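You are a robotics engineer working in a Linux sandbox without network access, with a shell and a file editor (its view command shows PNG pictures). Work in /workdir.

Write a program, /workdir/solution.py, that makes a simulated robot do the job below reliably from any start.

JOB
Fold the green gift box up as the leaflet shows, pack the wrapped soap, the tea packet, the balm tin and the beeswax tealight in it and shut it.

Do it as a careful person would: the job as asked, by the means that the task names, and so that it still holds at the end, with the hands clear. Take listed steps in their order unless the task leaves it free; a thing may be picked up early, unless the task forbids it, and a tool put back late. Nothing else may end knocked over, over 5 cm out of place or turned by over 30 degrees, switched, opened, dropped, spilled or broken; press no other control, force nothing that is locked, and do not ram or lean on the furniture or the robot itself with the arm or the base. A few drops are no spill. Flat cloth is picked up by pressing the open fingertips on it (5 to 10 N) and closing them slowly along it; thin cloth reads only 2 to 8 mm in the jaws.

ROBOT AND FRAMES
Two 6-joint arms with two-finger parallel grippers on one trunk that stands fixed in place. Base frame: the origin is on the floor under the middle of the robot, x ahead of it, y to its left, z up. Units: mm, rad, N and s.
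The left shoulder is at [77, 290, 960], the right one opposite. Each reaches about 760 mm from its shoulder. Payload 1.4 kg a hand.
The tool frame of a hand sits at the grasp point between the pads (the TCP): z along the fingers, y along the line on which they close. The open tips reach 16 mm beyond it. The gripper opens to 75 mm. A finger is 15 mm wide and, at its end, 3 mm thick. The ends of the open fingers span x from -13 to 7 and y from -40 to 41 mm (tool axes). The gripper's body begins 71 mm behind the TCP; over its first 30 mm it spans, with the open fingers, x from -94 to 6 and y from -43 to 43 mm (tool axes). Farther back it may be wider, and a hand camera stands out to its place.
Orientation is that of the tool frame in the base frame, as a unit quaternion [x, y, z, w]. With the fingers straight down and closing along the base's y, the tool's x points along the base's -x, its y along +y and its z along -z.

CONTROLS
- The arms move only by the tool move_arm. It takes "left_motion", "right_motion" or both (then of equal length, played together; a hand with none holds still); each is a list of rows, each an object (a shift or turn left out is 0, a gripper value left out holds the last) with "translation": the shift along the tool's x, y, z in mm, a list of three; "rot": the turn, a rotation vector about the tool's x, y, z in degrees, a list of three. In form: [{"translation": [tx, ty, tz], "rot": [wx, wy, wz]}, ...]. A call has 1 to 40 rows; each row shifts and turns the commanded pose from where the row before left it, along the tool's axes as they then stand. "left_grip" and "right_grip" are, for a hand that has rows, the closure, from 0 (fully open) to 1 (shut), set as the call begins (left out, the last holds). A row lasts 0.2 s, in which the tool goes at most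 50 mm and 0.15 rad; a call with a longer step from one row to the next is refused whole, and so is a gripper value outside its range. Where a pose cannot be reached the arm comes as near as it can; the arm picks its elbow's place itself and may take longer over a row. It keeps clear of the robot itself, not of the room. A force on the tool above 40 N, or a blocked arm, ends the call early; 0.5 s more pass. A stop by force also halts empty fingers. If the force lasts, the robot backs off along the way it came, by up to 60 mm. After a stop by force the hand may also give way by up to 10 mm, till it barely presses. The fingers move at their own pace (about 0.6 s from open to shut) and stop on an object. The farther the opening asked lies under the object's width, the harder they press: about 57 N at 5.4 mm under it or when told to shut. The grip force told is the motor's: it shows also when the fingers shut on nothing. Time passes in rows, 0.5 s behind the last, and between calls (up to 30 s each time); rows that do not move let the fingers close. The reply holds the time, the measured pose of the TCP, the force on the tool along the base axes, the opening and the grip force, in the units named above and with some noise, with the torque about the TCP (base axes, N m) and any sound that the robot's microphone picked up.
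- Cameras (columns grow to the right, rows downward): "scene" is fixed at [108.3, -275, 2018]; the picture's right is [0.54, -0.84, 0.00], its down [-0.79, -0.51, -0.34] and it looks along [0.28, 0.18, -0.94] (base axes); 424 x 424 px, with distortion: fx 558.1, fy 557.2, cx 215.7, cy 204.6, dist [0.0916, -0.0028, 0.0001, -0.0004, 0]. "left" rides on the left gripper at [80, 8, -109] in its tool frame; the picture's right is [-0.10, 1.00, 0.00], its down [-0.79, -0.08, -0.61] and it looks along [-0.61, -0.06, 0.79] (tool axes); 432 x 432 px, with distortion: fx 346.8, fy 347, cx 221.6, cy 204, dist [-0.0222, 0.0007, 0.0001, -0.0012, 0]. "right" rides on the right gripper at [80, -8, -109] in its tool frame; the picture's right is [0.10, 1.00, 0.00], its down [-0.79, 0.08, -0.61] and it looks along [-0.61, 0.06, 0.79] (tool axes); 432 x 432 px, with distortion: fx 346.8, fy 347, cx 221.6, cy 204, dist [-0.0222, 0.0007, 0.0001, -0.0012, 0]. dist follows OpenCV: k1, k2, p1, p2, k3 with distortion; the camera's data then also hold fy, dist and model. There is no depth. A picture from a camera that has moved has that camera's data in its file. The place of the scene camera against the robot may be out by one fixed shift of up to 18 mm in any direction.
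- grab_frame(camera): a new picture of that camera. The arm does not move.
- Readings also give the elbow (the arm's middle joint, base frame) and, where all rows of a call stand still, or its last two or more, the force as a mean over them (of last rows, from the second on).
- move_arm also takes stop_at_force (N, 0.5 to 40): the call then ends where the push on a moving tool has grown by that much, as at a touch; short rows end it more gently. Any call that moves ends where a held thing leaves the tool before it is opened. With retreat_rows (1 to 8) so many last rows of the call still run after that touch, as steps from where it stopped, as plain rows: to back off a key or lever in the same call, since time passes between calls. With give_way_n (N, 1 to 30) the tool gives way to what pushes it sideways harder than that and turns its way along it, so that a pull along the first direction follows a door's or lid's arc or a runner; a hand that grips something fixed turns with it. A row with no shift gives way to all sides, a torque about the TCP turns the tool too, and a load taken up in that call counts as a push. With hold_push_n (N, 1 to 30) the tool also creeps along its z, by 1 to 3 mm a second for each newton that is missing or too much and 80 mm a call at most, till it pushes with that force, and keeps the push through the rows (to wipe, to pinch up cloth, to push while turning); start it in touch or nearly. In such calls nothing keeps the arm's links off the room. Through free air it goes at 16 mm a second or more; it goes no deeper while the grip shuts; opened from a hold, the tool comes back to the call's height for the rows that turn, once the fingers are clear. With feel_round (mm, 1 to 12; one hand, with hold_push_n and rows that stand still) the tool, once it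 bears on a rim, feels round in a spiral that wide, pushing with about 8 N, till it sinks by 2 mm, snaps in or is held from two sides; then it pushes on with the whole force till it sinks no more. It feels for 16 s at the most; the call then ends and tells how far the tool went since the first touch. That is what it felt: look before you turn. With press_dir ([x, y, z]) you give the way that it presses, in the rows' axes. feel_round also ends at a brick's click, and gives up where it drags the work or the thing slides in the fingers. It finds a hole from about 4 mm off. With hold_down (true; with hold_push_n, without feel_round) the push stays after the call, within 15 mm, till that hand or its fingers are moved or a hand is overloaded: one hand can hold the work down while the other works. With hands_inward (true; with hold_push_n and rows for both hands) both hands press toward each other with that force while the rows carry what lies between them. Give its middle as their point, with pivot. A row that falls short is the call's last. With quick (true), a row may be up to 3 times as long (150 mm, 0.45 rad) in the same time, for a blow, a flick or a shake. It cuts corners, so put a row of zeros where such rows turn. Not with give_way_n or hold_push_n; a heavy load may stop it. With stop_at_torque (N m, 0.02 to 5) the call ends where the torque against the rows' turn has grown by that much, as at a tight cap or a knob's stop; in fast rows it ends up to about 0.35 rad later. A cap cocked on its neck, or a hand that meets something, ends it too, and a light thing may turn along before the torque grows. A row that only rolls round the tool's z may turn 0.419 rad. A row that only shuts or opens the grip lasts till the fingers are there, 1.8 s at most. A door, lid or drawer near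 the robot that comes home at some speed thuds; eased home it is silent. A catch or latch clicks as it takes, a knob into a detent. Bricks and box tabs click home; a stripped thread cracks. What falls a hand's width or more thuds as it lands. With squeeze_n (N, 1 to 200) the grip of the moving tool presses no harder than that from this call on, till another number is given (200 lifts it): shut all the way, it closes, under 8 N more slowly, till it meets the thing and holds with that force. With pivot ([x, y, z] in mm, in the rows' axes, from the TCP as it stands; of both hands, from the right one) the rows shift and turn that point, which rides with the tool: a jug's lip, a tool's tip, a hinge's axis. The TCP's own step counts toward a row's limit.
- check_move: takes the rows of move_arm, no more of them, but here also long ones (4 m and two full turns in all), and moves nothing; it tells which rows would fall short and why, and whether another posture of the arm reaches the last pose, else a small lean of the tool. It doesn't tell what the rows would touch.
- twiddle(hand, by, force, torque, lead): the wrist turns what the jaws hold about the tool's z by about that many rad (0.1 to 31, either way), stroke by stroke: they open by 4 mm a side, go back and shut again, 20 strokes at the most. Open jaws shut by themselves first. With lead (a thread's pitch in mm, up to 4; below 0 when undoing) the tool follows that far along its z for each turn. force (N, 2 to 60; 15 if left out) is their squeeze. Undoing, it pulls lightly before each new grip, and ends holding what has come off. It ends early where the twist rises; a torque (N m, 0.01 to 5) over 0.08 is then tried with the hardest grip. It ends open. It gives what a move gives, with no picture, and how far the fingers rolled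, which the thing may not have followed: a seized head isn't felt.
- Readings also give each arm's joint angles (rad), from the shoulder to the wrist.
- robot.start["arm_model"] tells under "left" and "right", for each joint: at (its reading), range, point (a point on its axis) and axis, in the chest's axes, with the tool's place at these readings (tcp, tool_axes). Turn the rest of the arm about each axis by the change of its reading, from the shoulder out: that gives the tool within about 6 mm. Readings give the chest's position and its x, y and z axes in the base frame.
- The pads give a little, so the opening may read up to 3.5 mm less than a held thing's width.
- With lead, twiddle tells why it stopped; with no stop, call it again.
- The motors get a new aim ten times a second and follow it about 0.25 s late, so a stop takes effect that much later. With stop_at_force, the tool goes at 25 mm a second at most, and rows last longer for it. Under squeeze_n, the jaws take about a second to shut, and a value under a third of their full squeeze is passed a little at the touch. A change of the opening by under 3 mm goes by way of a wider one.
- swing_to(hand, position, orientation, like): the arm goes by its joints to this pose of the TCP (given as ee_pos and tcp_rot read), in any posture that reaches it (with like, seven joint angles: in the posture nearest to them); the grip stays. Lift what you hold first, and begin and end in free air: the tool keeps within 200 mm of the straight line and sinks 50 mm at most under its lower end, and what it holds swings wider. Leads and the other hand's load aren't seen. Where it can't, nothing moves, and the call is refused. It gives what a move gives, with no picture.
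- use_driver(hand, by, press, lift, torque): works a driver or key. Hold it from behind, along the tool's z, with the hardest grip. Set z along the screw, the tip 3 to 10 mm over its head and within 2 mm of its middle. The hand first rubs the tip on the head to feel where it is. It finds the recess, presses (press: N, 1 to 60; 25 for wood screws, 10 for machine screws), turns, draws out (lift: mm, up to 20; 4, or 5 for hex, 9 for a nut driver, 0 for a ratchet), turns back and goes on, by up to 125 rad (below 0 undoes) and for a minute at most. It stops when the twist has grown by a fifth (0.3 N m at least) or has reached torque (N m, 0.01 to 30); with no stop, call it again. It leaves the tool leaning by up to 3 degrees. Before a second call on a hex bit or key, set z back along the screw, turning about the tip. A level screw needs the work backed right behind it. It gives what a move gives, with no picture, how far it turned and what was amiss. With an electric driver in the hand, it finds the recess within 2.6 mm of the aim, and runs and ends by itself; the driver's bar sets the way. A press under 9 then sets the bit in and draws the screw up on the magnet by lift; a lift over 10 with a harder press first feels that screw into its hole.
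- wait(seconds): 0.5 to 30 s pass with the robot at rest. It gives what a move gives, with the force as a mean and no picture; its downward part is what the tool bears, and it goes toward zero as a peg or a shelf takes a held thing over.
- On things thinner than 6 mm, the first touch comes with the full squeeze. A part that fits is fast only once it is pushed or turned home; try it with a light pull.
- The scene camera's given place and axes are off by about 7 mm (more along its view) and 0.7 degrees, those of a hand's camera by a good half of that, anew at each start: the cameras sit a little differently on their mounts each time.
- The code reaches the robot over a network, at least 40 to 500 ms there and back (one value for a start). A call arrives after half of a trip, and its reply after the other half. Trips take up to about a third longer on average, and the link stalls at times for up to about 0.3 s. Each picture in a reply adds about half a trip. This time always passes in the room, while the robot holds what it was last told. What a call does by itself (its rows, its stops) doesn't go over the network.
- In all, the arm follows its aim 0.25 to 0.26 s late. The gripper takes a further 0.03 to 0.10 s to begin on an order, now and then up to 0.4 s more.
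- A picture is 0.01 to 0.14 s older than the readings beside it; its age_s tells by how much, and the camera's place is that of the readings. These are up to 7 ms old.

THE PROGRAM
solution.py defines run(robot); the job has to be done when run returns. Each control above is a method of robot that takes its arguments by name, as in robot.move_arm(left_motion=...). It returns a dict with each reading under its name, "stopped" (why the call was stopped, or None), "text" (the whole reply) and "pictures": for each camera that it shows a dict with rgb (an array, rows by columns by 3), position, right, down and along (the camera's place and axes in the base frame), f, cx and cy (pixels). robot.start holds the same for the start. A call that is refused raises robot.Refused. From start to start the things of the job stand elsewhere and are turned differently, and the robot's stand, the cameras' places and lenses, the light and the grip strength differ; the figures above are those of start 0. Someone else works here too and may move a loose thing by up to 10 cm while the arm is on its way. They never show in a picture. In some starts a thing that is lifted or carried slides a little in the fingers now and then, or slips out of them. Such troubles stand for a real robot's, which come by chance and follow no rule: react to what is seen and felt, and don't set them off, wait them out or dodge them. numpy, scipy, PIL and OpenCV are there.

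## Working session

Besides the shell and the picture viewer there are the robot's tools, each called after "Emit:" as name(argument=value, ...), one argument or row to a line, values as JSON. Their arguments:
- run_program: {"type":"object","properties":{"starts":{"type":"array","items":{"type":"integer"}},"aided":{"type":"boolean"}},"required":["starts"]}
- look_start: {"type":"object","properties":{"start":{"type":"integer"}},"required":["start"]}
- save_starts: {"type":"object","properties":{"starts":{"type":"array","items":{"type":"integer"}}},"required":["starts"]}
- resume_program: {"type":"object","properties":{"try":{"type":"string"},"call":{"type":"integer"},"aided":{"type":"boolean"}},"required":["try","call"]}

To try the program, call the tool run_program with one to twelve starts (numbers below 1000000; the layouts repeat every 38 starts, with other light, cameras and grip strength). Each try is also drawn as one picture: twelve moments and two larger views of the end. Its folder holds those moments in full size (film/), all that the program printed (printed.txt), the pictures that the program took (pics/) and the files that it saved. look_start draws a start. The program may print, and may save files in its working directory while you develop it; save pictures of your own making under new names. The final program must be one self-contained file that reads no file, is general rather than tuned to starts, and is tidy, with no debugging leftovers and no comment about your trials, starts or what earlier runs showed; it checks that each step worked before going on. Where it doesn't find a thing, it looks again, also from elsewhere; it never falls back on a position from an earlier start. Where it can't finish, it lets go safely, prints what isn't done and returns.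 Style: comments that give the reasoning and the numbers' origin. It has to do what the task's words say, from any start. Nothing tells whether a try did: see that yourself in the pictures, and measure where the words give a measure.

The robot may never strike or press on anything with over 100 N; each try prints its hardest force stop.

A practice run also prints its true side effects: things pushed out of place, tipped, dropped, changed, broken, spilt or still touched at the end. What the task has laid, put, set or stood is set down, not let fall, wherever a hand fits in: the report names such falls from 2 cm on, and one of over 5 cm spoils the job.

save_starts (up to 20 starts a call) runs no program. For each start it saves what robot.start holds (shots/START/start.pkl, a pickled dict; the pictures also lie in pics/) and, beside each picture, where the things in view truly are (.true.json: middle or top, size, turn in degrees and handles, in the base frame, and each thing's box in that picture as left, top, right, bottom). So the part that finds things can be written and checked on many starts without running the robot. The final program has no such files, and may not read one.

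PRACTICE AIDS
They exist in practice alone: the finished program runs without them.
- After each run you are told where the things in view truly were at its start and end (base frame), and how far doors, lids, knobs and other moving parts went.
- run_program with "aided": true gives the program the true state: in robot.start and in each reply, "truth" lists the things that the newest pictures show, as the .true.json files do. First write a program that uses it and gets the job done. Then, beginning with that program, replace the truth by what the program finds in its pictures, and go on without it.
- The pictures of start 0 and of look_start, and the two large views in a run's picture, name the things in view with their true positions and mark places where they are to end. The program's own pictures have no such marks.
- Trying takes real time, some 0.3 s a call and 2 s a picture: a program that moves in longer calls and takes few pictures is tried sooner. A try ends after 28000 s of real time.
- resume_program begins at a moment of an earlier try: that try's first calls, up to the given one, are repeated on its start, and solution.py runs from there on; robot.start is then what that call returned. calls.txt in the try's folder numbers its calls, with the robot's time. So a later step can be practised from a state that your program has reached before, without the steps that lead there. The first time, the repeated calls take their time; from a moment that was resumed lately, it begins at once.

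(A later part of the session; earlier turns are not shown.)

```bash
cd /workdir; for s in 54 55 56 57 58 59 60 61 64; do echo "== $s"; awk '/plan Shut/{f=1} f' runs/064_start$s/lines.txt | grep -v state | cut -c1-130; done
```

```text
== 54
651 plan Shut lid 12 ('left', (1, -15), (1, 0))
653   confirm 0.71 [2.1 0.8 0. ] 0.1 103
657   upper [ 51.  121.2] tuck [-69.9  44.7] | back 90 lid 16 flap 65
658   upper [19.7 98.6] tuck [-69.4  44.8] | back 90 lid 47 flap 65
659   upper [20.4 94.8] tuck [-112.2   70.3] | back 90 lid 48 flap 65
660   upper [16.5 70.2] tuck [-109.6   79.4] | back 90 lid 71 flap 65
664   upper [ 9.4 78.3] tuck [-82.3  71.1] | back 90 lid 62 flap 77
665   upper [ 3.3 87.1] tuck [-58.3  63.5] | back 84 lid 67 flap 106
666   upper [ 3.6 87. ] tuck [-57.3  60.9] | back 84 lid 69 flap 105
668   upper [ 2.5 74.6] tuck [-54.1  39.7] | back 86 lid 77 flap 103
669   upper [ 3.1 71.9] tuck [-54.3  40.2] | back 86 lid 78 flap 103
670   upper [ 0.8 49.5] tuck [-95.8  86.2] | back 88 lid 95 flap 84
675 box 0.94 [ 344. -109.] 0 back 86 lid 93 flap 86 wing- 94 | off [ 1. -3.] -1 wing-=89
675 say The box is folded, packed and shut.
676 end front 89 top 89 inner 90 back 88 lid 94 flap 86 side+ 90 side- 90 front ear+ 90 front ear- 90 back ear+ 90 back ear- 89 wi
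== 55
629 plan Shut lid 12 ('left', (1, -15), (1, 0))
631   confirm 0.81 [ 4.7 -1.6  0. ] -0.5 99
636   upper [ 48.4 127.2] tuck [-70.9  44.9] | back 89 lid 20 flap 72
637   upper [ 19.6 103. ] tuck [-70.8  44.7] | back 90 lid 46 flap 72
638   upper [21.4 99.6] tuck [-115.4   72. ] | back 90 lid 46 flap 72
639   upper [13.1 79.4] tuck [-114.    79.3] | back 90 lid 66 flap 72
643   upper [ 8.3 85.7] tuck [-75.9  70.9] | back 90 lid 60 flap 83
644   upper [ 1.9 90.4] tuck [-60.3  66.1] | back 90 lid 60 flap 107
645   upper [ 4.8 89.8] tuck [-55.6  62.8] | back 84 lid 67 flap 106
649   upper [ 5.3 75.4] tuck [-52.2  40.6] | back 85 lid 76 flap 103
650   upper [ 6.1 72.4] tuck [-53.4  40.2] | back 86 lid 76 flap 103
651   upper [ 0.9 48.6] tuck [-95.7  84.8] | back 88 lid 95 flap 84
656 box 0.95 [ 343. -114.] -15 back 87 lid 93 flap 86 | off [1. 5.] 0 inner=89
656 say The box is folded, packed and shut.
657 end front 89 top 91 inner 89 back 88 lid 95 flap 84 side+ 90 side- 90 front ear+ 90 front ear- 90 back ear+ 90 back ear- 89 wi
== 56
671 plan Shut lid 9 ('left', (1, 15), (1, -15))
673   confirm 0.79 [2.3 0.8 0. ] -1.1 91
679   upper [ 51.9 129.6] tuck [-70.1  42.1] | back 90 lid 15 flap 71
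680   upper [ 21.  103.8] tuck [-69.1  42.5] | back 90 lid 46 flap 70
681   upper [23.3 99.9] tuck [-113.1   66.1] | back 90 lid 48 flap 70
682   upper [14.  76.6] tuck [-109.1   76. ] | back 90 lid 65 flap 70
686   upper [10.9 79.5] tuck [-78.9  69. ] | back 90 lid 62 flap 90
687   upper [ 3.  86.1] tuck [-64.4  66. ] | back 84 lid 68 flap 104
688   upper [ 1.1 87.6] tuck [-60.8  65.2] | back 84 lid 68 flap 105
692   upper [ 8.1 74.2] tuck [-50.2  40.2] | back 86 lid 78 flap 104
693   upper [ 7.5 71.5] tuck [-53.   40.7] | back 86 lid 78 flap 105
694   upper [ 3.  49.9] tuck [-94.1  79.1] | back 88 lid 95 flap 84
699 box 0.90 [ 408. -110.] 386 back 87 lid 93 flap 86 wing+ 98 | off [ 0. -4.] -0 top=94 inner=86 back ear+=90 back ear-=90 wing+=
699 say The box is folded, packed and shut.
700 end front 89 top 94 inner 86 back 88 lid 95 flap 85 side+ 90 side- 90 front ear+ 90 front ear- 90 back ear+ 90 back ear- 90 wi
== 57
707 plan Shut lid 12 ('left', (1, -15), (1, 0))
709   confirm 0.66 [ 1.4 -8.1  0. ] 1.4 96
713   upper [ 50.6 127.7] tuck [-71.1  45.1] | back 90 lid 16 flap 60
714   upper [ 22.6 101.3] tuck [-70.7  45.2] | back 90 lid 46 flap 60
715   upper [24.7 96.9] tuck [-111.    68.3] | back 90 lid 48 flap 60
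716   upper [15.4 77.3] tuck [-107.7   80.4] | back 90 lid 66 flap 60
720   upper [ 8.7 84.3] tuck [-83.4  76.1] | back 90 lid 59 flap 81
721   upper [-0.5 91.7] tuck [-62.9  69.3] | back 85 lid 63 flap 108
722   upper [ 0.1 91.4] tuck [-60.8  67.9] | back 83 lid 66 flap 108
726   upper [-0.5 76.6] tuck [-59.1  41.2] | back 85 lid 76 flap 103
727   upper [ 1.4 75.1] tuck [-60.3  39.8] | back 85 lid 76 flap 103
728 stopped stopped in row 5 (left hand): the force on the tool passed its limit at 40 N (the readings are from after the stop); t
728 say Trouble: stopped in row 5 (left hand): the force on the tool passed its limit at 40 N (the readings are from after the sto
736 box 0.83 [402. -80.] -0 back 87 lid 92 flap 86 | off [20.  2.] 1 lid=95 back ear-=90
736 say The box is folded, packed and shut.
737 end front 89 top 87 inner 92 back 88 lid 95 flap 84 side+ 89 side- 91 front ear+ 90 front ear- 90 back ear+ 89 back ear- 90 wi
== 58
739 plan Shut lid 9 ('left', (1, 15), (1, -15))
741   confirm 0.84 [0.8 0.7 0. ] 1.9 90
744   upper [ 52.1 125.1] tuck [-68.2  38.2] | back 90 lid 17 flap 66
745   upper [ 22.6 101. ] tuck [-66.2  38.4] | back 90 lid 47 flap 66
746   upper [25.  96.1] tuck [-109.8   63.8] | back 90 lid 48 flap 66
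747   upper [14.3 74.8] tuck [-108.8   73.2] | back 90 lid 66 flap 66
751   upper [10.5 80.1] tuck [-82.3  71.8] | back 90 lid 60 flap 83
752   upper [ 0.4 89.4] tuck [-62.1  68.8] | back 87 lid 61 flap 109
753   upper [-1.  91.2] tuck [-58.   67.4] | back 83 lid 65 flap 109
757   upper [ 5.3 74.7] tuck [-52.   39.9] | back 86 lid 76 flap 105
758   upper [ 4.5 73.1] tuck [-52.3  39.3] | back 86 lid 77 flap 105
759   upper [-3.5 55.6] tuck [-98.5  79.4] | back 87 lid 89 flap 89
764 box 0.89 [413. -64.] 388 back 87 lid 90 flap 86 | off [ 9. -2.] -0 top=93 inner=88
764 say The box is folded, packed and shut.
765 end front 90 top 93 inner 88 back 87 lid 89 flap 89 side+ 90 side- 90 front ear+ 90 front ear- 90 back ear+ 89 back ear- 89 wi
== 59
702 plan Shut lid 11 ('left', (1, -15), (1, 0))
704   confirm 0.68 [6.5 7.6 0. ] 0.1 100
709   upper [ 45.7 124.4] tuck [-70.5  45.4] | back 82 lid 30 flap 72
710   upper [17.9 99.2] tuck [-69.1  46.4] | back 90 lid 48 flap 72
711   upper [18.1 96.3] tuck [-113.9   69.6] | back 90 lid 48 flap 72
712   upper [ 7.3 76.6] tuck [-113.4   77.6] | back 90 lid 66 flap 72
716   upper [ 9.8 78.9] tuck [-76.3  66.5] | back 90 lid 63 flap 81
717   upper [11.2 81. ] tuck [-58.9  60.8] | back 89 lid 64 flap 104
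718   upper [ 8.8 83.9] tuck [-51.9  57.9] | back 84 lid 70 flap 104
722   upper [ 5.  73.3] tuck [-51.8  39.6] | back 86 lid 77 flap 103
723   upper [ 4.7 70.2] tuck [-54.   41.3] | back 86 lid 77 flap 103
724   upper [ 0.6 47.7] tuck [-98.7  86.4] | back 88 lid 95 flap 84
729 box 0.89 [ 343. -157.] -16 back 87 lid 92 flap 86 | off [-11.   2.] 1 wing+=92
729 say The box is folded, packed and shut.
730 end front 89 top 86 inner 93 back 87 lid 93 flap 87 side+ 90 side- 90 front ear+ 90 front ear- 90 back ear+ 90 back ear- 89 wi
== 60
771 plan Shut lid 4 ('right', (-1, 15), (-1, 15))
773   confirm 0.83 [2.  0.1 0. ] 0.7 88
779   upper [ 51.3 124.8] tuck [-70.   39.5] | back 90 lid 17 flap 66
780   upper [ 22.4 100.5] tuck [-69.9  39.3] | back 90 lid 46 flap 66
781   upper [25.9 94.3] tuck [-115.2   64.1] | back 90 lid 48 flap 66
782   upper [18.7 69.3] tuck [-109.9   72. ] | back 90 lid 72 flap 65
786   upper [ 7.3 82.3] tuck [-84.7  79.1] | back 90 lid 58 flap 80
787   upper [-2.9 92.4] tuck [-63.   73.9] | back 89 lid 57 flap 109
788   upper [-2.2 92.4] tuck [-60.3  72.4] | back 87 lid 60 flap 109
792   upper [ 8.9 73.5] tuck [-48.8  39.3] | back 86 lid 76 flap 104
793   upper [ 9.2 70.1] tuck [-49.5  40.4] | back 86 lid 77 flap 104
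794   upper [-6.9 54.6] tuck [-80.6  58.4] | back 87 lid 90 flap 95
799 box 0.89 [488. 132.] 170 back 86 lid 87 flap 91 | off [-7.  4.] 1 top=95 inner=84
802 box 0.79 [489. 132.] 170 back 87 lid 88 flap 72 | off [-6.  4.] 1 top=95 inner=84 flap=91
802 say The box is folded, packed and shut.
803 end front 90 top 95 inner 84 back 87 lid 87 flap 91 side+ 90 side- 90 front ear+ 90 front ear- 90 back ear+ 89 back ear- 89 wi
== 61
645 plan Shut lid 12 ('left', (1, -15), (1, 0))
647   confirm 0.76 [-0.7 -0.1  0. ] 0.2 100
652   upper [ 50.  127.6] tuck [-69.2  46.3] | back 86 lid 24 flap 73
653   upper [ 22.3 101. ] tuck [-69.   46.3] | back 90 lid 48 flap 73
654   upper [24.1 97. ] tuck [-112.7   69.2] | back 90 lid 49 flap 73
655   upper [16.3 73.2] tuck [-111.6   77.6] | back 90 lid 72 flap 73
659   upper [ 7. 84.] tuck [-72.   66.3] | back 90 lid 64 flap 86
660   upper [ 4.5 86.1] tuck [-60.2  62.7] | back 89 lid 65 flap 104
661   upper [ 5.9 85.9] tuck [-56.9  59.2] | back 85 lid 71 flap 103
665   upper [ 3.6 74.2] tuck [-52.8  39.9] | back 86 lid 79 flap 102
666   upper [ 4.  71.1] tuck [-54.2  40.1] | back 86 lid 79 flap 103
667   upper [ 0.9 50.6] tuck [-92.4  86.3] | back 88 lid 95 flap 85
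672 box 0.81 [ 345. -108.] -14 back 87 lid 93 flap 86 | off [3. 3.] 1 inner=89
672 say The box is folded, packed and shut.
673 end front 89 top 90 inner 89 back 88 lid 93 flap 86 side+ 90 side- 90 front ear+ 90 front ear- 90 back ear+ 90 back ear- 89 wi
== 64
729 plan Shut lid 12 ('left', (1, -15), (1, 0))
731   confirm 0.64 [-1.2 -0.3  0. ] 2.8 93
737   upper [ 48.3 127. ] tuck [-71.3  43.4] | back 86 lid 22 flap 72
738   upper [ 20.3 100.5] tuck [-70.8  43.6] | back 90 lid 46 flap 71
739   upper [21.4 96.7] tuck [-111.8   69.1] | back 90 lid 47 flap 71
740   upper [11.7 76. ] tuck [-107.8   80.7] | back 90 lid 65 flap 71
744   upper [12.3 77.7] tuck [-72.4  67.8] | back 90 lid 61 flap 97
745   upper [ 7.7 84.6] tuck [-57.1  61.4] | back 84 lid 69 flap 104
746   upper [ 6.9 86.1] tuck [-54.1  60.7] | back 84 lid 69 flap 104
748   upper [ 2.7 75.3] tuck [-52.9  40.2] | back 86 lid 77 flap 104
749   upper [ 3.2 71.6] tuck [-53.   39.9] | back 86 lid 78 flap 104
750   upper [-0.3 50. ] tuck [-95.1  82.7] | back 88 lid 95 flap 84
755 box 0.78 [ 374. -112.] 363 back 87 lid 92 flap 86 | off [ 6. -3.] -0 top=95 inner=84 back ear-=89
755 say The box is folded, packed and shut.
756 end front 90 top 95 inner 84 back 87 lid 92 flap 87 side+ 90 side- 90 front ear+ 90 front ear- 90 back ear+ 90 back ear- 89 wi
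```

```bash
cd /workdir; awk '/plan Shut/{f=1} f' runs/064_start62/lines.txt | grep -v state | cut -c1-150 | head -70; python3 /tmp/steps.py 064 62
```

```text
787 plan Shut lid 12 ('left', (1, -15), (1, 0))
789   confirm 0.77 [-1.7  0.7  0. ] 0.3 99
795   upper [ 50.3 126.1] tuck [-70.8  45.1] | back 90 lid 15 flap 58
796   upper [ 20.6 103.4] tuck [-70.2  45.6] | back 90 lid 44 flap 58
797   upper [23.5 98.7] tuck [-113.4   69.9] | back 90 lid 46 flap 58
798   upper [13.  77.5] tuck [-111.    79.7] | back 90 lid 66 flap 58
802   upper [10.1 75.2] tuck [-76.2  78. ] | back 90 lid 69 flap 64
803   upper [ 3.9 77.2] tuck [-65.4  71.1] | back 90 lid 74 flap 80
804   upper [ 5.4 76.8] tuck [-61.5  70.8] | back 86 lid 78 flap 76
808   upper [ 7.4 75.9] tuck [-60.3  38.7] | back 90 lid 72 flap 84
809   upper [ 8.3 73.4] tuck [-62.3  38.8] | back 90 lid 72 flap 82
810   upper [ 7.1 56.6] tuck [-92.9  83.5] | back 90 lid 86 flap 25
815 box 0.73 [ 405. -140.] -13 back 64 lid 45 flap 51 | off [ 7. -4.] 0 back=67 lid=55 flap=26
815 plan Shut lid 9 ('left', (1, -30), (1, 0))
817   confirm 0.67 [1.3 2.  0. ] -0.3 113
821   upper [ 49.4 130.6] tuck [-70.6  43.7] | back 62 lid 57 flap 29
822   upper [ 33.7 124.4] tuck [-75.1  41.2] | back 64 lid 61 flap 29
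823   upper [ 24.8 114.1] tuck [-113.5   69.4] | back 66 lid 60 flap 29
824   upper [  8.2 106.5] tuck [-109.6   79.3] | back 66 lid 60 flap 29
828   upper [10.5 97.8] tuck [-88.5  96.5] | back 66 lid 60 flap -6
829   upper [ 5.6 99.2] tuck [-50.4  86.7] | back 66 lid 60 flap -67
830   upper [ 4.6 98.9] tuck [-45.2  82.9] | back 65 lid 60 flap -77
832   upper [ 2.7 97.1] tuck [-32.6  68.2] | back 64 lid 62 flap -106
833   upper [39.1 20.1] tuck [-39.2  69.9] | back 64 lid 62 flap -105
834   upper [38.2  7.2] tuck [-84.2  88.6] | back 58 lid 51 flap -105
840 box 0.27 [ 425. -175.] -7 back 90 lid 89 flap 86 | off [14. 49.] -1 back=51 lid=48 flap=-49 back ear+=112
843 box 0.66 [ 417. -229.] -6 back 53 lid 46 flap 129 | off [ 6. -5.] -0 flap=-49 back ear+=112 wing-=96
846 box 0.68 [ 417. -227.] -6 back 53 lid 47 flap 120 | off [ 6. -3.] -0 flap=-49 back ear+=112
846 plan Shut lid -3 ('left', (1, -30), (1, 0))
848   confirm 0.82 [-0.1  0.2  0. ] 0.2 107
854   upper [ 48.8 126.8] tuck [-70.4  43.8] | back 64 lid 56 flap -49
855   upper [ 32.7 121.2] tuck [-75.7  43.5] | back 65 lid 60 flap -49
856   upper [ 25.2 116.7] tuck [-113.7   68.2] | back 66 lid 60 flap -49
857   upper [ 8.1 97.7] tuck [-111.1   76.4] | back 67 lid 59 flap -49
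861   upper [11.7 64.9] tuck [-36.7  55.8] | back 24 lid 75 flap -56
862   upper [ 8.3 50.5] tuck [-44.5  48.6] | back 37 lid 49 flap -56
863   upper [ 9.2 49.1] tuck [-54.   49.3] | back 37 lid 49 flap -56
867   upper [-13.2  76.9] tuck [-30.1  40.9] | back 44 lid 52 flap -49
868   upper [14.3 32.3] tuck [-40.4  56.9] | back 44 lid 50 flap -49
869   upper [16.2 31.2] tuck [-99.6  91.5] | back 44 lid 50 flap -49
874 box 0.14 [ 441. -324.] -56 back 92 lid 0 flap 125 | off [9. 9.] -68 back=49 lid=50 flap=-49 wing+=91
877 box 0.66 [ 439. -339.] 12 back 50 lid 48 flap 116 wing+ 89 | off [ 7. -6.] -0 flap=-49
877 plan Shut lid -40 (None, None, None)
877 best place [ 433. -200.] 15 8 value 5 of 240 144
877 shift ((15.0), 'right', (0, 1, 0), None) to [ 433. -200.  730.] 14.999999999999996
879   confirm 0.86 [-1.1  0.8  0. ] -0.1 121
888 box 0.69 [ 437. -201.] 14  | off [ 7. -5.] -1 inner=88 flap=-49 wing-=96
888 plan Shut lid 6 ('left', (-1, -30), (1, 0))
890   confirm 0.74 [1.5 1.4 0. ] -1.3 112
895   upper [ 47.2 126.6] tuck [-68.3  45.2] | back 64 lid 58 flap -55
896   upper [ 31.8 123.3] tuck [-74.8  45.4] | back 66 lid 60 flap -55
897   upper [ 28.  122.4] tuck [-114.5   66. ] | back 67 lid 59 flap -55
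898   upper [  6.7 101.9] tuck [-109.6   74.8] | back 67 lid 59 flap -55
902   upper [12.5 95.6] tuck [-62.2  58.3] | back 58 lid 63 flap -55
903   upper [13.1 95.6] tuck [-58.5  58.1] | back 57 lid 64 flap -55
904   upper [13.1 95.2] tuck [-54.7  57.1] | back 57 lid 64 flap -55
908   upper [-19.2  34.2] tuck [-23.4  37. ] | back 40 lid 50 flap -54
909   upper [-19.2  23.7] tuck [-37.5  46.2] | back 40 lid 49 flap -54
910   upper [-20.2  19.2] tuck [-98.1  84.5] | back 40 lid 49 flap -54
916 box 0.68 [ 497. -299.] 32 back 45 lid 46 flap 125 | off [ 7. -6.] 0 inner=88 lid=49 flap=-52
919 box 0.68 [ 496. -298.] 32 back 45 lid 47 flap 126 wing+ 86 | off [ 6. -5.] 0 inner=88 flap=-52
919 plan Shut lid -40 (None, None, None)
919 best place [ 403. -200.] 15 7 value 5 of 240 139
919 shift ((13.5), 'right', (0, 1, -15), None) to [ 403. -200.  730.] 15.000000000000014
921   confirm 0.80 [-1.2 -0.4  0. ] -0.2 121
932 box 0.75 [ 402. -198.] 15  | off [ 7. -5.] 0 top=92 inner=87 flap=-52
932 plan Shut lid 7 ('left', (-1, -15), (1, 0))
934   confirm 0.80 [-0.6  1.   0. ] 0.3 107
940   upper [ 49.2 126.9] tuck [-69.9  43.9] | back 63 lid 56 flap -52
941   upper [ 29.  121.2] tuck [-78.5  43.7] | back 65 lid 60 flap -52

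42/123s Lv side+ -30R ->403 -200 -30 3 carry soap carry tealight shift [.85 387 -189 -33 ] 
100/246s Lv side+ 2R [.94 390 -189 -33 side+ 14] 
121/288s Ov side+ 4R [.97 388 -187 -33 side+ 85 fe+ -19 be+ -20] 
141/341s Lv side- -40R ->463 -250 -30 2 shift [.93 473 -258 -33 ] 
150/370s Lv side- 3R [.90 473 -258 -33 side- 25] 
169/410s Ov side- -4L [.93 473 -259 -33 side- 89 fe- -27 be- -22] 
192/456s front ear+ -1R [.82 474 -260 -33 side+ 86 fe+ 82] 
209/499s front ear- -4R [.87 471 -262 -33 side- 87 fe- 87] 
231/548s back ear+ -40R ->433 -200 15 2 shift [.96 451 -213 -1 ] shift [.92 433 -192 16 ] 
250/602s back ear+ 2R [.94 436 -191 17 side+ 86 be+ 94] 
274/655s back ear- 6R [.92 428 -193 15 side- 89 be- 93] 
296/707s Ov top 9R [.88 428 -192 15 front 1 top 92] 
323/765s Ov front -6R [.85 426 -188 15 front 52 top 81] 
347/814s RollIn front 6R [.87 426 -186 15 ] 
379/882s Lv wing+ -2L [.81 424 -191 17 wing+ 27] 
400/928s Ov wing+ -40R ->553 -150 30 1 shift [.82 553 -149 30 ] 
415/969s Ov wing+ 1L [.85 553 -149 30 wing+ 96] 
436/1019s Lv wing- 3L [.87 552 -149 30 wing- 28] 
456/1060s Ov wing- 7R [.87 553 -150 30 wing- 94] 
476/1109s Lv flap 2R [.87 556 -155 30 flap 18] 
497/1156s Ov flap 13L [.85 556 -155 30 flap 40] 
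516/1198s Ov flap 12L [.84 556 -154 30 flap 41] 
537/1243s Ov flap 12L [.85 556 -154 30 flap 41] 
556/1287s Ov flap 12L [.86 556 -155 30 flap 42] 
576/1333s Ov flap 12L [.86 556 -155 30 flap 42] 
594/1373s StandBack back -17L ->463 -250 0 -8 shift [.88 464 -251 -1 ] 
610/1411s StandBack back -11L carry tealight 
628/1444s StandBack back -8L [.82 464 -251 -1 back 45 lid 5 flap 56] ->403 -150 -15 12 shift [.81 401 -148 -15 ] 
662 pack tea packet -14 carry tea 
686 pack tea packet 6 carry tea 
712 pack soap 4 carry soap 
734 pack balm tin 2 carry balm 
761 pack tealight 1 carry tealight 
787/1766s Shut lid 12L [.73 405 -140 -13 back 64 lid 45 flap 51] 
815/1821s Shut lid 9L [.27 425 -175 -7 back 90 lid 89 flap 86] [.66 417 -229 -6 back 53 lid 46 flap 129] [.68 417 -227 -6 back 53 lid 47 flap 120] 
846/1902s Shut lid -3L [.14 441 -324 -56 back 92 lid 0 flap 125] [.66 439 -339 12 back 50 lid 48 flap 116 wing+ 89] 
877/1969s Shut lid -40R ->433 -200 15 8 shift [.69 437 -201 14 ] 
888/2004s Shut lid 6L [.68 497 -299 32 back 45 lid 46 flap 125] [.68 496 -298 32 back 45 lid 47 flap 126 wing+ 86] 
919/2078s Shut lid -40R ->403 -200 15 7 shift [.75 402 -198 15 ] 
932/2111s Shut lid 7L [.36 447 -262 32 back 73 lid 42 flap 101] [.35 484 -318 32 back 27 lid 63 flap 134] [.63 478 -307 32 back 45 lid 46 flap -19] 
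966/2194s Shut lid -40R ->433 -150 30 8 shift [.68 435 -149 29 ] 
979/2234s Shut lid 8L [.11 493 -187 -19 back 67 lid 31 flap -2] [.67 493 -228 28 back 49 lid 50 flap 126]
```

```bash
cd /workdir; python3 /tmp/steps.py 064 63; grep -v state runs/064_start63/lines.txt | cut -c1-170 | head -90
```

```text
43/94s Lv side+ -40R ->435 -250 30 -4 shift [.77 473 -235 28 ] shift [.77 447 -244 28 ] 
63/147s Lv side+ -5R [.81 438 -248 27 side+ 17] 
83/183s Ov side+ -30R ->435 50 30 -7 carry soap carry tea [.84 439 -248 27 ] 
120/245s Ov side+ -30R ->435 0 30 -8 carry tea shift [.85 441 32 34 ] shift [.83 438 -1 34 ] 
163/325s Ov side+ -6L STOP [.69 424 -4 38 side+ 80 fe+ -2 be+ -2] 
186/360s Ov side+ 5L [.89 424 -3 38 side+ 91 fe+ -38 be+ -38] 
207/393s Lv side- -40R ->495 -50 30 -4 shift [.89 504 -59 38 ] shift [.85 497 -49 31 ] 
224/433s Lv side- -2L [.86 495 -53 30 side- 11] 
244/467s Ov side- -40R ->555 -200 30 -14 shift [.83 566 -219 30 ] 
257/500s Ov side- -25R ->555 50 -30 -4 
257/500s Ov side- -25R ->555 50 -30 -4 
257/500s Ov side- -25R [.82 566 -219 30 ] 
260/506s Ov side- -23R ->555 50 -30 -4 
260/506s Ov side- -23R ->555 50 -30 -4 
260/506s Ov side- -23R ->555 50 -30 -4 
260/506s Ov side- -23R [.81 565 -219 30 ] 
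263/514s Ov side- -23R ->555 50 -30 -4 
263/514s Ov side- -23R ->555 50 -30 -4 
263/514s Ov side- -23R ->555 50 -30 -4 
263/514s Ov side- -23R [.81 565 -219 30 ] 
266/523s Ov side- -24R ->555 50 -30 -4 
266/523s Ov side- -24R ->555 50 -30 -4 
266/523s Ov side- -24R ->555 50 -30 -4 
266/523s Ov side- -24R [.81 566 -219 30 ] 
269/531s Ov side- -24R ->555 50 -30 -4 
269/531s Ov side- -24R ->555 50 -30 -4 
269/531s Ov side- -24R ->555 50 -30 -4 
269/531s Ov side- -24R [.81 566 -220 30 ] 
272/540s Ov side- -23R ->555 50 -30 -4 
272/540s Ov side- -23R ->555 50 -30 -4 
272/540s Ov side- -23R ->555 50 -30 -4 
272/540s Ov side- -23R [.81 566 -220 30 ] 
275/548s Ov side- -23R ->555 50 -30 -4 
275/548s Ov side- -23R ->555 50 -30 -4 
275/548s Ov side- -23R ->555 50 -30 -4 
275/548s Ov side- -23R [.81 566 -220 30 ] 
278/556s Ov side- -23R ->555 50 -30 -4 
278/556s Ov side- -23R ->555 50 -30 -4 
278/556s Ov side- -23R ->555 50 -30 -4 
278/556s Ov side- -23R [.81 566 -220 30 ] 
281/565s Ov side- -23R ->555 50 -30 -4 
281/565s Ov side- -23R ->555 50 -30 -4 
281/565s Ov side- -23R ->555 50 -30 -4 
281/565s Ov side- -23R [.81 566 -220 30 ] 
284/574s Ov side- -23R ->555 50 -30 -4 
284/574s Ov side- -23R ->555 50 -30 -4 
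284/574s Ov side- -23R ->555 50 -30 -4 
284/574s Ov side- -23R [.81 566 -220 30 ] 
287/582s Ov side- -24R ->555 50 -30 -4 
287/582s Ov side- -24R ->555 50 -30 -4 
287/582s Ov side- -24R ->555 50 -30 -4 
287/582s Ov side- -24R
15 coarse [ 535. -225.  730.] 20 385203
43 calibrated 0.82 22 4 tips
43   gift soap 22 ['0.80+0.74'] [451.5 234.  730. ] 94 | ([462.0, 228.0, 739.0], -86.0)
43   gift tea packet 22 ['0.38+0.01', '0.58+0.47'] [546.5 114.  730. ] 36 | ([555.0, 109.0, 739.0], -144.0)
43   gift tealight 22 ['0.45+0.39', '0.24+0.04', '0.15+-0.01'] [660.    1.5 730. ] 0 | ([667.0, -5.0, 738.0], -14.0)
43   gift balm tin 22 ['0.46+0.16'] [568. 206. 730.] 0 | ([575.0, 200.0, 739.0], 27.0)
43 plan Lever side+ -40 (None, None, None)
43 best place [ 435. -250.] 30 -4 value -5 of 125 74
43 shift ((13.6), 'left', ((45, 150, 3.0), 114), ((-45, -95, 3.0), 0)) to [ 476.8 -232.1  730. ] 29.567739250786612
45   confirm 0.87 [-0.9 -1.   0. ] 0.1 79
47   drag 0.71 [-4.5 -3.2] [ 1.8 -0.3]
48   drag 1.00 [-0.5 -2. ] [1.8 0.4]
52 box 0.77 [ 473. -235.] 28  | off [-9.  4.] 0 
52 shift ((14.0), 'left', ((45, 150, 3.0), 54), ((-45, -95, 3.0), 0)) to [ 450.3 -243.8  730. ] 29.248106804140484
54   confirm 0.87 [-0.4 -1.   0. ] 0.1 77
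56   drag 1.00 [-0. -1.] [ 5.5 -0.7]
57   drag 1.00 [ 0.4 -1.1] [ 6.1 -0.6]
58   drag 1.00 [ 0.9 -1.3] [ 5.9 -0.7]
59   drag 1.00 [ 0.9 -1.1] [ 5.4 -0.7]
63 box 0.77 [ 447. -244.] 28  | off [-9.  4.] 1 
63 plan Lever side+ -5 ('right', (0, 1, 0), None)
65   confirm 0.69 [-1.6 -0.1  0. ] -0.0 87
70   rock -2 op 74.6 pin [ 1.  -0.6 -2.1] | side+ 0
71   rock -2 op 69.5 pin [ 1.8 -0.8 -2.4] | side+ 0
72   rock -2 op 68.8 pin [ 2.2 -0.5 -2.9] | side+ 0
73   rock 22 op 52.3 pin [ 3.7 -0.9 -2.4] | side+ 10
74   rock 22 op 74.2 pin [ 3.3 -0.6 -3.6] | side+ 10
75   rock -2 op 74.9 pin [ 6.8 -1.5 -3.5] | side+ 10
76   rock -2 op 63.1 pin [ 5.  -0.6 -2.5] | side+ 11
77   rock -2 op 62.9 pin [ 4.3 -0.8 -2.8] | side+ 12
78   rock 28 op 45.2 pin [ 9.  -1.4 -1.2] | side+ 36
79   rock 28 op 74.1 pin [ 4.8 -2.2 -3.4] | side+ 17
83 box 0.81 [ 438. -248.] 27 side+ 17 | off [-9.  5.] 0 
83 plan Overfold side+ -30 ('right', (-35, 1, 0, 6), ((0, 50, 3.0), 353))
83 best place [435.  50.] 30 -7 value -20 of 129 30
83 carry soap 8 left 0 [451.5 234. ] -> [610. 294.] 150
85   traced soap 1.26 [451.5 234.  730. ] 94 [3. 0. 0.] 94 | ([462.0, 228.0, 739.0], -86.0)
94   soap gripped 59.5 [460.5 234.9 743.4] | ([465.0, 230.0, 739.0], -86.0, 0)
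103   soap down 59.5 [612.1 296.1 729.9] | ([623.0, 290.0, 739.0], -29.0, 0)
106   traced soap 1.22 [610. 294. 730.] 150 [5. 8. 0.] 150 | ([623.0, 290.0, 739.0], -29.0)
107   soap left [615. 302. 730.] | ([623.0, 290.0, 739.0], -29.0, 0)
107 carry tea packet -4 right 1 [546.5 114. ] -> [ 610. -441.] 0
109   traced tea packet 1.24 [546.5 114.  730. ] 36 [-2.  0.  0.] 36 | ([555.0, 109.0, 739.0], -144.0)
114 say Trouble: the hand does not come to rest over the tea packet
120 box 0.84 [ 439. -248.] 27  | off [-8.  5.] 0 
120 plan Overfold side+ -30 ('right', (-35, 1, 0, 6), ((0, 50, 3.0), 353))
120 best place [435.   0.] 30 -8 value -16 of 129 30
120 carry tea packet 15 left 1 [544.5 114. ] -> [610. 119.] 0
122   traced tea packet 1.29 [544.5 114.  730. ] 36 [1. 0. 0.] 36 | ([555.0, 109.0, 739.0], -144.0)
130   tea packet gripped 43.5 [543.6 116.3 742.2] | ([553.0, 111.0, 739.0], -144.0, 0)
139   tea packet down 43.5 [610.5 120.9 729.1] | ([619.0, 115.0, 739.0], 180.0, 0)
142   traced tea packet 1.27 [610. 119. 730.] 0 [0. 2. 0.] 0 | ([619.0, 115.0, 739.0], 180.0)
143   tea packet left [610. 121. 730.] | ([619.0, 115.0, 739.0], 180.0, 0)
143 shift ((14.5), 'right', ((0, 20, 3.0), 1), None) to [435.   0. 730.] 27.113855497981948
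145   confirm 0.84 [-0.2 -0.1  0. ] -0.0 63
147   drag 0.22 [-1.1  2.1]
148   drag 0.44 [-2.7  0.1]
149   drag 0.67 [-3.8 -2.5]
150   drag 0.89 [-1.7 -2.4]
151   drag 1.00 [-1.  -1.5]
155 box 0.85 [441.  32.] 34  | off [-10.   6.] 0 
155 shift ((14.5), 'left', ((45, 95, 3.0), 0), None) to [435.   0. 730.] 34.04227930722855
157   confirm 0.86 [ 0.1 -0.5  0. ] 0.0 66
159   drag 1.00 [-3.4 -0.1]
163 box 0.83 [438.  -1.] 34  | off [-9.  6.] 1 
163 plan Overfold side+ -6 ('left', (35, 1, -30, -3), ((-45, -50, 3.0), 128))
165   confirm 0.70 [-2.7 -1.5  0. ] -0.1 98
172   push 65 [10.2 -0.5 -9.8] | side+ 50
174   push 100 [-1.2  0.5 -5.2] | side+ 102
176   push 130 [ 0.1  0.7 -4.1] | side+ 134
179 stopped stopped in row 2 (left hand): the arm was blocked; the commanded pose is now the measured one
179 say Trouble: stopped in row 2 (left hand): the arm was blocked
186 box 0.69 [424.  -4.] 38 side+ 80 front ear+ -2 back ear+ -2 | off [-11.   4.] 1 
186 plan Overfold side+ 5 ('left', (35, 1, -30, -20), ((-45, -50, 3.0), 68))
188   confirm 0.79 [0.2 0.7 0. ] 0.1 135
196   push 100 [ 1.9  1.9 -6. ] | side+ 100
197   push 130 [-1.5 -1.9 -0.5] | side+ 134
202   push 159 [-2.1 -0.2 -1.6] | side+ 159
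207 box 0.89 [424.  -3.] 38 side+ 91 front ear+ -38 back ear+ -38 | off [-11.   5.] 1 
207 plan Lever side- -40 (None, None, None)
207 best place [495. -50.] 30 -4 value -5 of 134 65
207 shift ((14.5), 'left', ((0, 20, 3.0), 48), None) to [495. -50. 730.] 37.726804712263736
209   confirm 0.64 [0.6 0.2 0. ] 0.2 91
211   drag 0.62 [-7.8  6.5]
212   drag 1.00 [-1.9  4.5]
216 box 0.89 [504. -59.] 38  | off [-10.   6.] 1 
216 shift ((14.0), 'left', ((45, 190, 3.0), 1), ((-45, -95, 3.0), 0)) to [495. -50. 730.] 30.000000000000007
218   confirm 0.73 [-0.2 -2.3  0. ] -0.0 31
220   drag 1.00 [-0.3  0.3] [-3.3  0.3]
224 box 0.85 [497. -49.] 31  | off [-9.  7.] 0 
```

```bash
cd /workdir; python3 /tmp/steps.py 064 65; awk '/plan Overfold top/{f=1} f' runs/064_start65/lines.txt | grep -v state | cut -c1-170 | head -70
```

```text
42/102s Lv side+ -10R ->340 0 30 5 shift [.63 344 6 30 ] 
53/144s Lv side+ 6L [.83 343 5 31 side+ 14] 
71/181s Ov side+ 6L [.86 341 3 31 side+ 89 fe+ -34 be+ -33] 
93/231s Lv side- 2L [.81 349 10 32 side- 18] 
113/274s Ov side- -40R ->430 -100 -15 4 shift [.81 448 -107 -16 ] 
129/331s Ov side- 3L [.95 448 -107 -15 side- 90 fe- -38 be- -38] 
148/369s front ear+ 6R [.82 448 -106 -16 side+ 87 fe+ 82] 
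169/417s front ear- -7R [.93 444 -107 -16 side- 88 fe- 88] 
192/465s back ear+ -40R ->460 50 15 4 carry soap carry balm shift [.90 463 70 18 ] 
247/573s back ear+ 4L [.83 462 71 18 side+ 87 be+ 92] 
270/624s back ear- -6R [.91 461 70 18 side- 88 be- 92] 
293/673s Ov top 9R [.86 459 71 17 front 0 top 4 inner -5] 
320/723s Ov top 4R [.86 459 73 18 front 0 top 0] 
345/773s Ov top 2R [.86 457 75 18 front 1 top 93 inner 4] 
372/824s Ov front 5R [.76 455 82 17 front 49 top 89 inner -4] 
396/869s RollIn front 6R [.06 383 -70 41 front 51 top 38 inner 3] [.03 599 48 -29 front 46 top 90 inner 100] [.05 598 154 -6 front 119 top 90 inner 20 side- 83] [.03 454 83 21 front 61 top 90 inner 62] [.06 615 -30 -26 front 23 top 90 inner 99] [.05 609 -30 -24 front 24 top 90 inner 99] [.01 454 82 22 front 52 top 90 inner 99] [.03 605 -61 -28 front 51 top 91 inner 100 back 7] [.04 600 -20 -28 front 52 top 86 inner 66] [.01 454 82 23 front 52 top 90 inner 99] [.03 603 7 -29 front 55 top 93 inner 56] [.02 607 18 -30 front 57 top 86 inner 71] [.01 454 82 22 front 52 top 90 inner 99] [.03 614 18 -27 front 19 top 90 inner 99] [.02 457 72 14 front 3 top 90 inner 99 side- 84] [.01 454 82 22 front 52 top 90 inner 99] [.03 602 6 -29 front 57 top 90 inner 58] [.03 618 3 -27 front 24 top 90 inner 99] [.01 454 82 20 front 52 top 90 inner 99] [.04 610 -62 -28 front 27 top 90 inner 99] [.05 605 -32 -23 front 25 top 90 inner 99] [.02 454 83 23 front 53 top 90 inner 99] [.02 456 83 13 front 49 top 90 inner 99] [.03 602 -17 -27 front 54 top 86 inner 95] [.02 454 82 23 front 53 top 90 inner 99] [.03 602 9 -28 front 54 top 92 inner 56] [.02 608 19 -30 front 53 top 91 inner 67] [.01 454 82 22 front 52 top 90 inner 99] [.04 610 -42 -26 front 28 top 90 inner 98] [.05 604 -32 -23 front 25 top 90 inner 99] [.02 454 82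 23 front 53 top 90 inner 99] [.04 608 -66 -27 front 48 top 91 inner 99] [.04 568 138 -15 front 52 top 90 inner 95 side- 81] [.01 454 82 23 front 52 top 90 inner 99] [.03 606 -59 -28 front 47 top 90 inner 99 back 7] [.03 602 -20 -26 front 45 top 91 inner 70]
293 plan Overfold top 9 ('right', (0, -1, 30, -3), ((0, 95, 3.0), 54))
295   confirm 0.88 [-0.7  0.5  0. ] 0.4 89
301   edge -5.0 lifted [54.6 12.3] True | front 4 top 3 inner 3 top 3
302   edge -5.0 lifted [44.9 37. ] True | front 9 top 14 inner 13 top 14
306   push 65 [ 1.3 29.1 -3.2] | top 1
308   push 100 [-1.6 14.2 -1.4] | top 1
310   push 130 [-7.8  8.7 -7.1] | top 1
315   push 155 [-3.2  2.1 -2.9] | top 1
320 box 0.86 [459.  71.] 17 front 0 top 4 inner -5 | off [-3.  4.] 0 top=1 inner=1
320 plan Overfold top 4 ('right', (0, -1, 30, 4), ((0, 95, 3.0), 2))
322   confirm 0.87 [-1.1 -0.3  0. ] 0.3 74
327   edge -4.9 lifted [54.  12.2] True | front 3 top 4 inner 4 top 4
328   edge -4.9 lifted [43.5 36.4] True | front 9 top 14 inner 13 top 14
331   push 65 [ 2.  31.5 -2.7] | top 1
333   push 100 [-3.1 17.6 -0.2] | top 1
335   push 130 [-6.5 10.2 -8. ] | top 1
340   push 159 [ 0.   2.4 -0.2] | top 1
345 box 0.86 [459.  73.] 18 front 0 top 0 | off [-3.  4.] 1 
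345 plan Overfold top 2 ('right', (0, -1, 15, -3), ((0, 140, 3.0), 54))
347   confirm 0.86 [-0.6  0.2  0. ] 0.3 82
353   edge -4.7 lifted [55.2  5.9] True | front 2 top 2 inner 2 top 2
354   edge -4.7 lifted [46.7 30.3] True | front 7 top 11 inner 11 top 11
358   push 65 [  0.6 -19.1  -8.4] | top 9
360   push 100 [  0.4 -21.2   4.9] | top 53
362   push 130 [-3.9 17.8 -3.5] | top 135
367   push 163 [-0.9 -1.4 -2.6] | top 157
372 box 0.86 [457.  75.] 18 front 1 top 93 inner 4 | off [-4.  5.] 1 
372 plan Overfold front 5 ('right', (0, -1, 15, -10), ((0, 20, 3.0), 172))
374   confirm 0.90 [0.5 0.2 0. ] -0.0 125
379   edge -2.8 lifted [47.3  8.6] True | front 8 top 94 inner 5 front 8
380   edge -2.8 lifted [42.7 13.6] True | front 14 top 94 inner 5 front 14
386   push 65 [  1.5 -15.  -15.8] | front 24
391   push 90 [-0.3  6.5  2.6] | front 90
396 box 0.76 [455.  82.] 17 front 49 top 89 inner -4 | off [-2.  5.] 0 top=82 inner=4
396 plan RollIn front 6 ('right', (-1, 25), ((0, 95, 3.0), 54))
398   confirm 0.76 [-0.9  0.1  0. ] 0.2 121
406   upright | front 91 top 82 inner 4 front ear+ 96 front ear- 94 side+ 88 side- 88
408   down 3 N aim 35 tip 53 | front 88 top 92 inner 5 front ear+ 90 front ear- 90
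409   down 3 N aim 26 tip 43 | front 90 top 98 inner 13 front ear+ 90 front ear- 91
410   down 3 N aim 24 tip 38 | front 90 top 99 inner 19 front ear+ 90 front ear- 91
411   down 3 N aim 23 tip 33 | front 90 top 99 inner 25 front ear+ 90 front ear- 90
412   down 3 N aim 22 tip 25 | front 90 top 99 inner 34 front ear+ 90 front ear- 90
413   down 6 N aim 22 tip 25 | front 90 top 99 inner 34 front ear+ 90 front ear- 90
414   down 8 N aim 32 tip 26 | front 90 top 99 inner 35 front ear+ 90 front ear- 90
415   down 10 N aim 42 tip 26 | front 90 top 99 inner 35 front ear+ 90 front ear- 90
416   down 13 N aim 51 tip 26 | front 90 top 99 inner 35 front ear+ 90 front ear- 90
417   down 16 N aim 60 tip 25 | front 90 top 99 inner 36 front ear+ 90 front ear- 90
418   down 18 N aim 66 tip 25 | front 90 top 99 inner 36 front ear+ 90 front ear- 90
419   down 18 N aim 66 tip 25 | front 90 top 99 inner 36 front ear+ 90 front ear- 90
419 say Trouble: the inner wall does not go down
427 box 0.06 [383. -70.] 41 front 51 top 38 inner 3 | off [-24. -55.] -64 front=89 top=82 inner=84 lid=6 side+=90 front ear+=90
430 box 0.03 [599.  48.] -29 front 46 top 90 inner 100 | off [ 86. 182.] 149 front=89 top=78 inner=91 back=-46 lid=-12 side+=90 side-=91 front ear+=90 back ear+=90
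434 box 0.05 [598. 154.] -6 front 119 top 90 inner 20 side- 83 | off [180. 159.] -23 front=91 top=57 inner=122 back=-46 lid=-8 side+=91 side-=91 front ear+=90 back ear-=8
434 say Trouble: the box does not look as it should
437 box 0.03 [454.  83.] 21 front 61 top 90 inner 62 | off [77. 75.] -93 front=91 top=58 inner=121 back=-40 lid=-8 side+=91 front ear+=90 back ear+=89 back ear-=88
440 box 0.06 [615. -30.] -26 front 23 top 90 inner 99 | off [ 93. 125.] 91 front=90 top=60 inner=119 back=-65 lid=-5 side+=91 front ear+=90 back ear+=88 back ear-=88
444 box 0.05 [609. -30.] -24 front 24 top 90 inner 99 | off [205. -26.] -45 front=90 top=59 inner=120 back=-65 lid=-3 side+=91 front ear+=90 back ear-=88 wing+=1
444 say Trouble: the box does not look as it should
447 box 0.01 [454.  82.] 22 front 52 top 90 inner 99 | off [68. 84.] -93 front=90 top=60 inner=120 back=-38 side+=91 front ear+=90 back ear+=88 back ear-=88
450 box 0.03 [605. -61.] -28 front 51 top 91 inner 100 back 7 | off [83. 93.] 89 front=90 top=59 inner=120 back=-65 lid=-4 side+=91 front ear+=90 back ear+=88 back ear-=8
454 box 0.04 [600. -20.] -28 front 52 top 86 inner 66 | off [195. -16.] -49 front=90 top=59 inner=120 back=-65 lid=-3 front ear+=90 back ear-=88
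454 say Trouble: the box does not look as it should
457 box 0.01 [454.  82.] 23 front 52 top 90 inner 99 | off [68. 85.] -92 front=90 top=59 inner=120 back=-37 side+=91 side-=91 front ear+=90 back ear+=88 back ear-=88
460 box 0.03 [603.   7.] -29 front 55 top 93 inner 56 | off [ 80. 164.] 82 front=90 top=60 inner=120 back=-67 lid=-4 side+=91 front ear+=90 back ear+=88 back ear-=88
464 box 0.02 [607.  18.] -30 front 57 top 86 inner 71 | off [201.  22.] -50 front=90 top=60 inner=120 back=-67 front ear+=90 back ear+=88 back ear-=88
464 say Trouble: the box does not look as it should
467 box 0.01 [454.  82.] 22 front 52 top 90 inner 99 | off [70. 85.] -93 front=90 top=60 inner=120 back=-36 side+=91 front ear+=90 back ear+=88 back ear-=88
470 box 0.03 [614.  18.] -27 front 19 top 90 inner 99 | off [ 89. 176.] 83 front=90 top=60 inner=120 back=-68 lid=-5 side+=91 front ear+=90 back ear+=88 back ear-=88
474 box 0.02 [457.  72.] 14 front 3 top 90 inner 99 side- 84 | off [50. 77.] -6 front=90 top=60 inner=120 back=-68 side+=91 side-=91 front ear+=90 back ear+=88 back ear-=
474 say Trouble: the box does not look as it should
```

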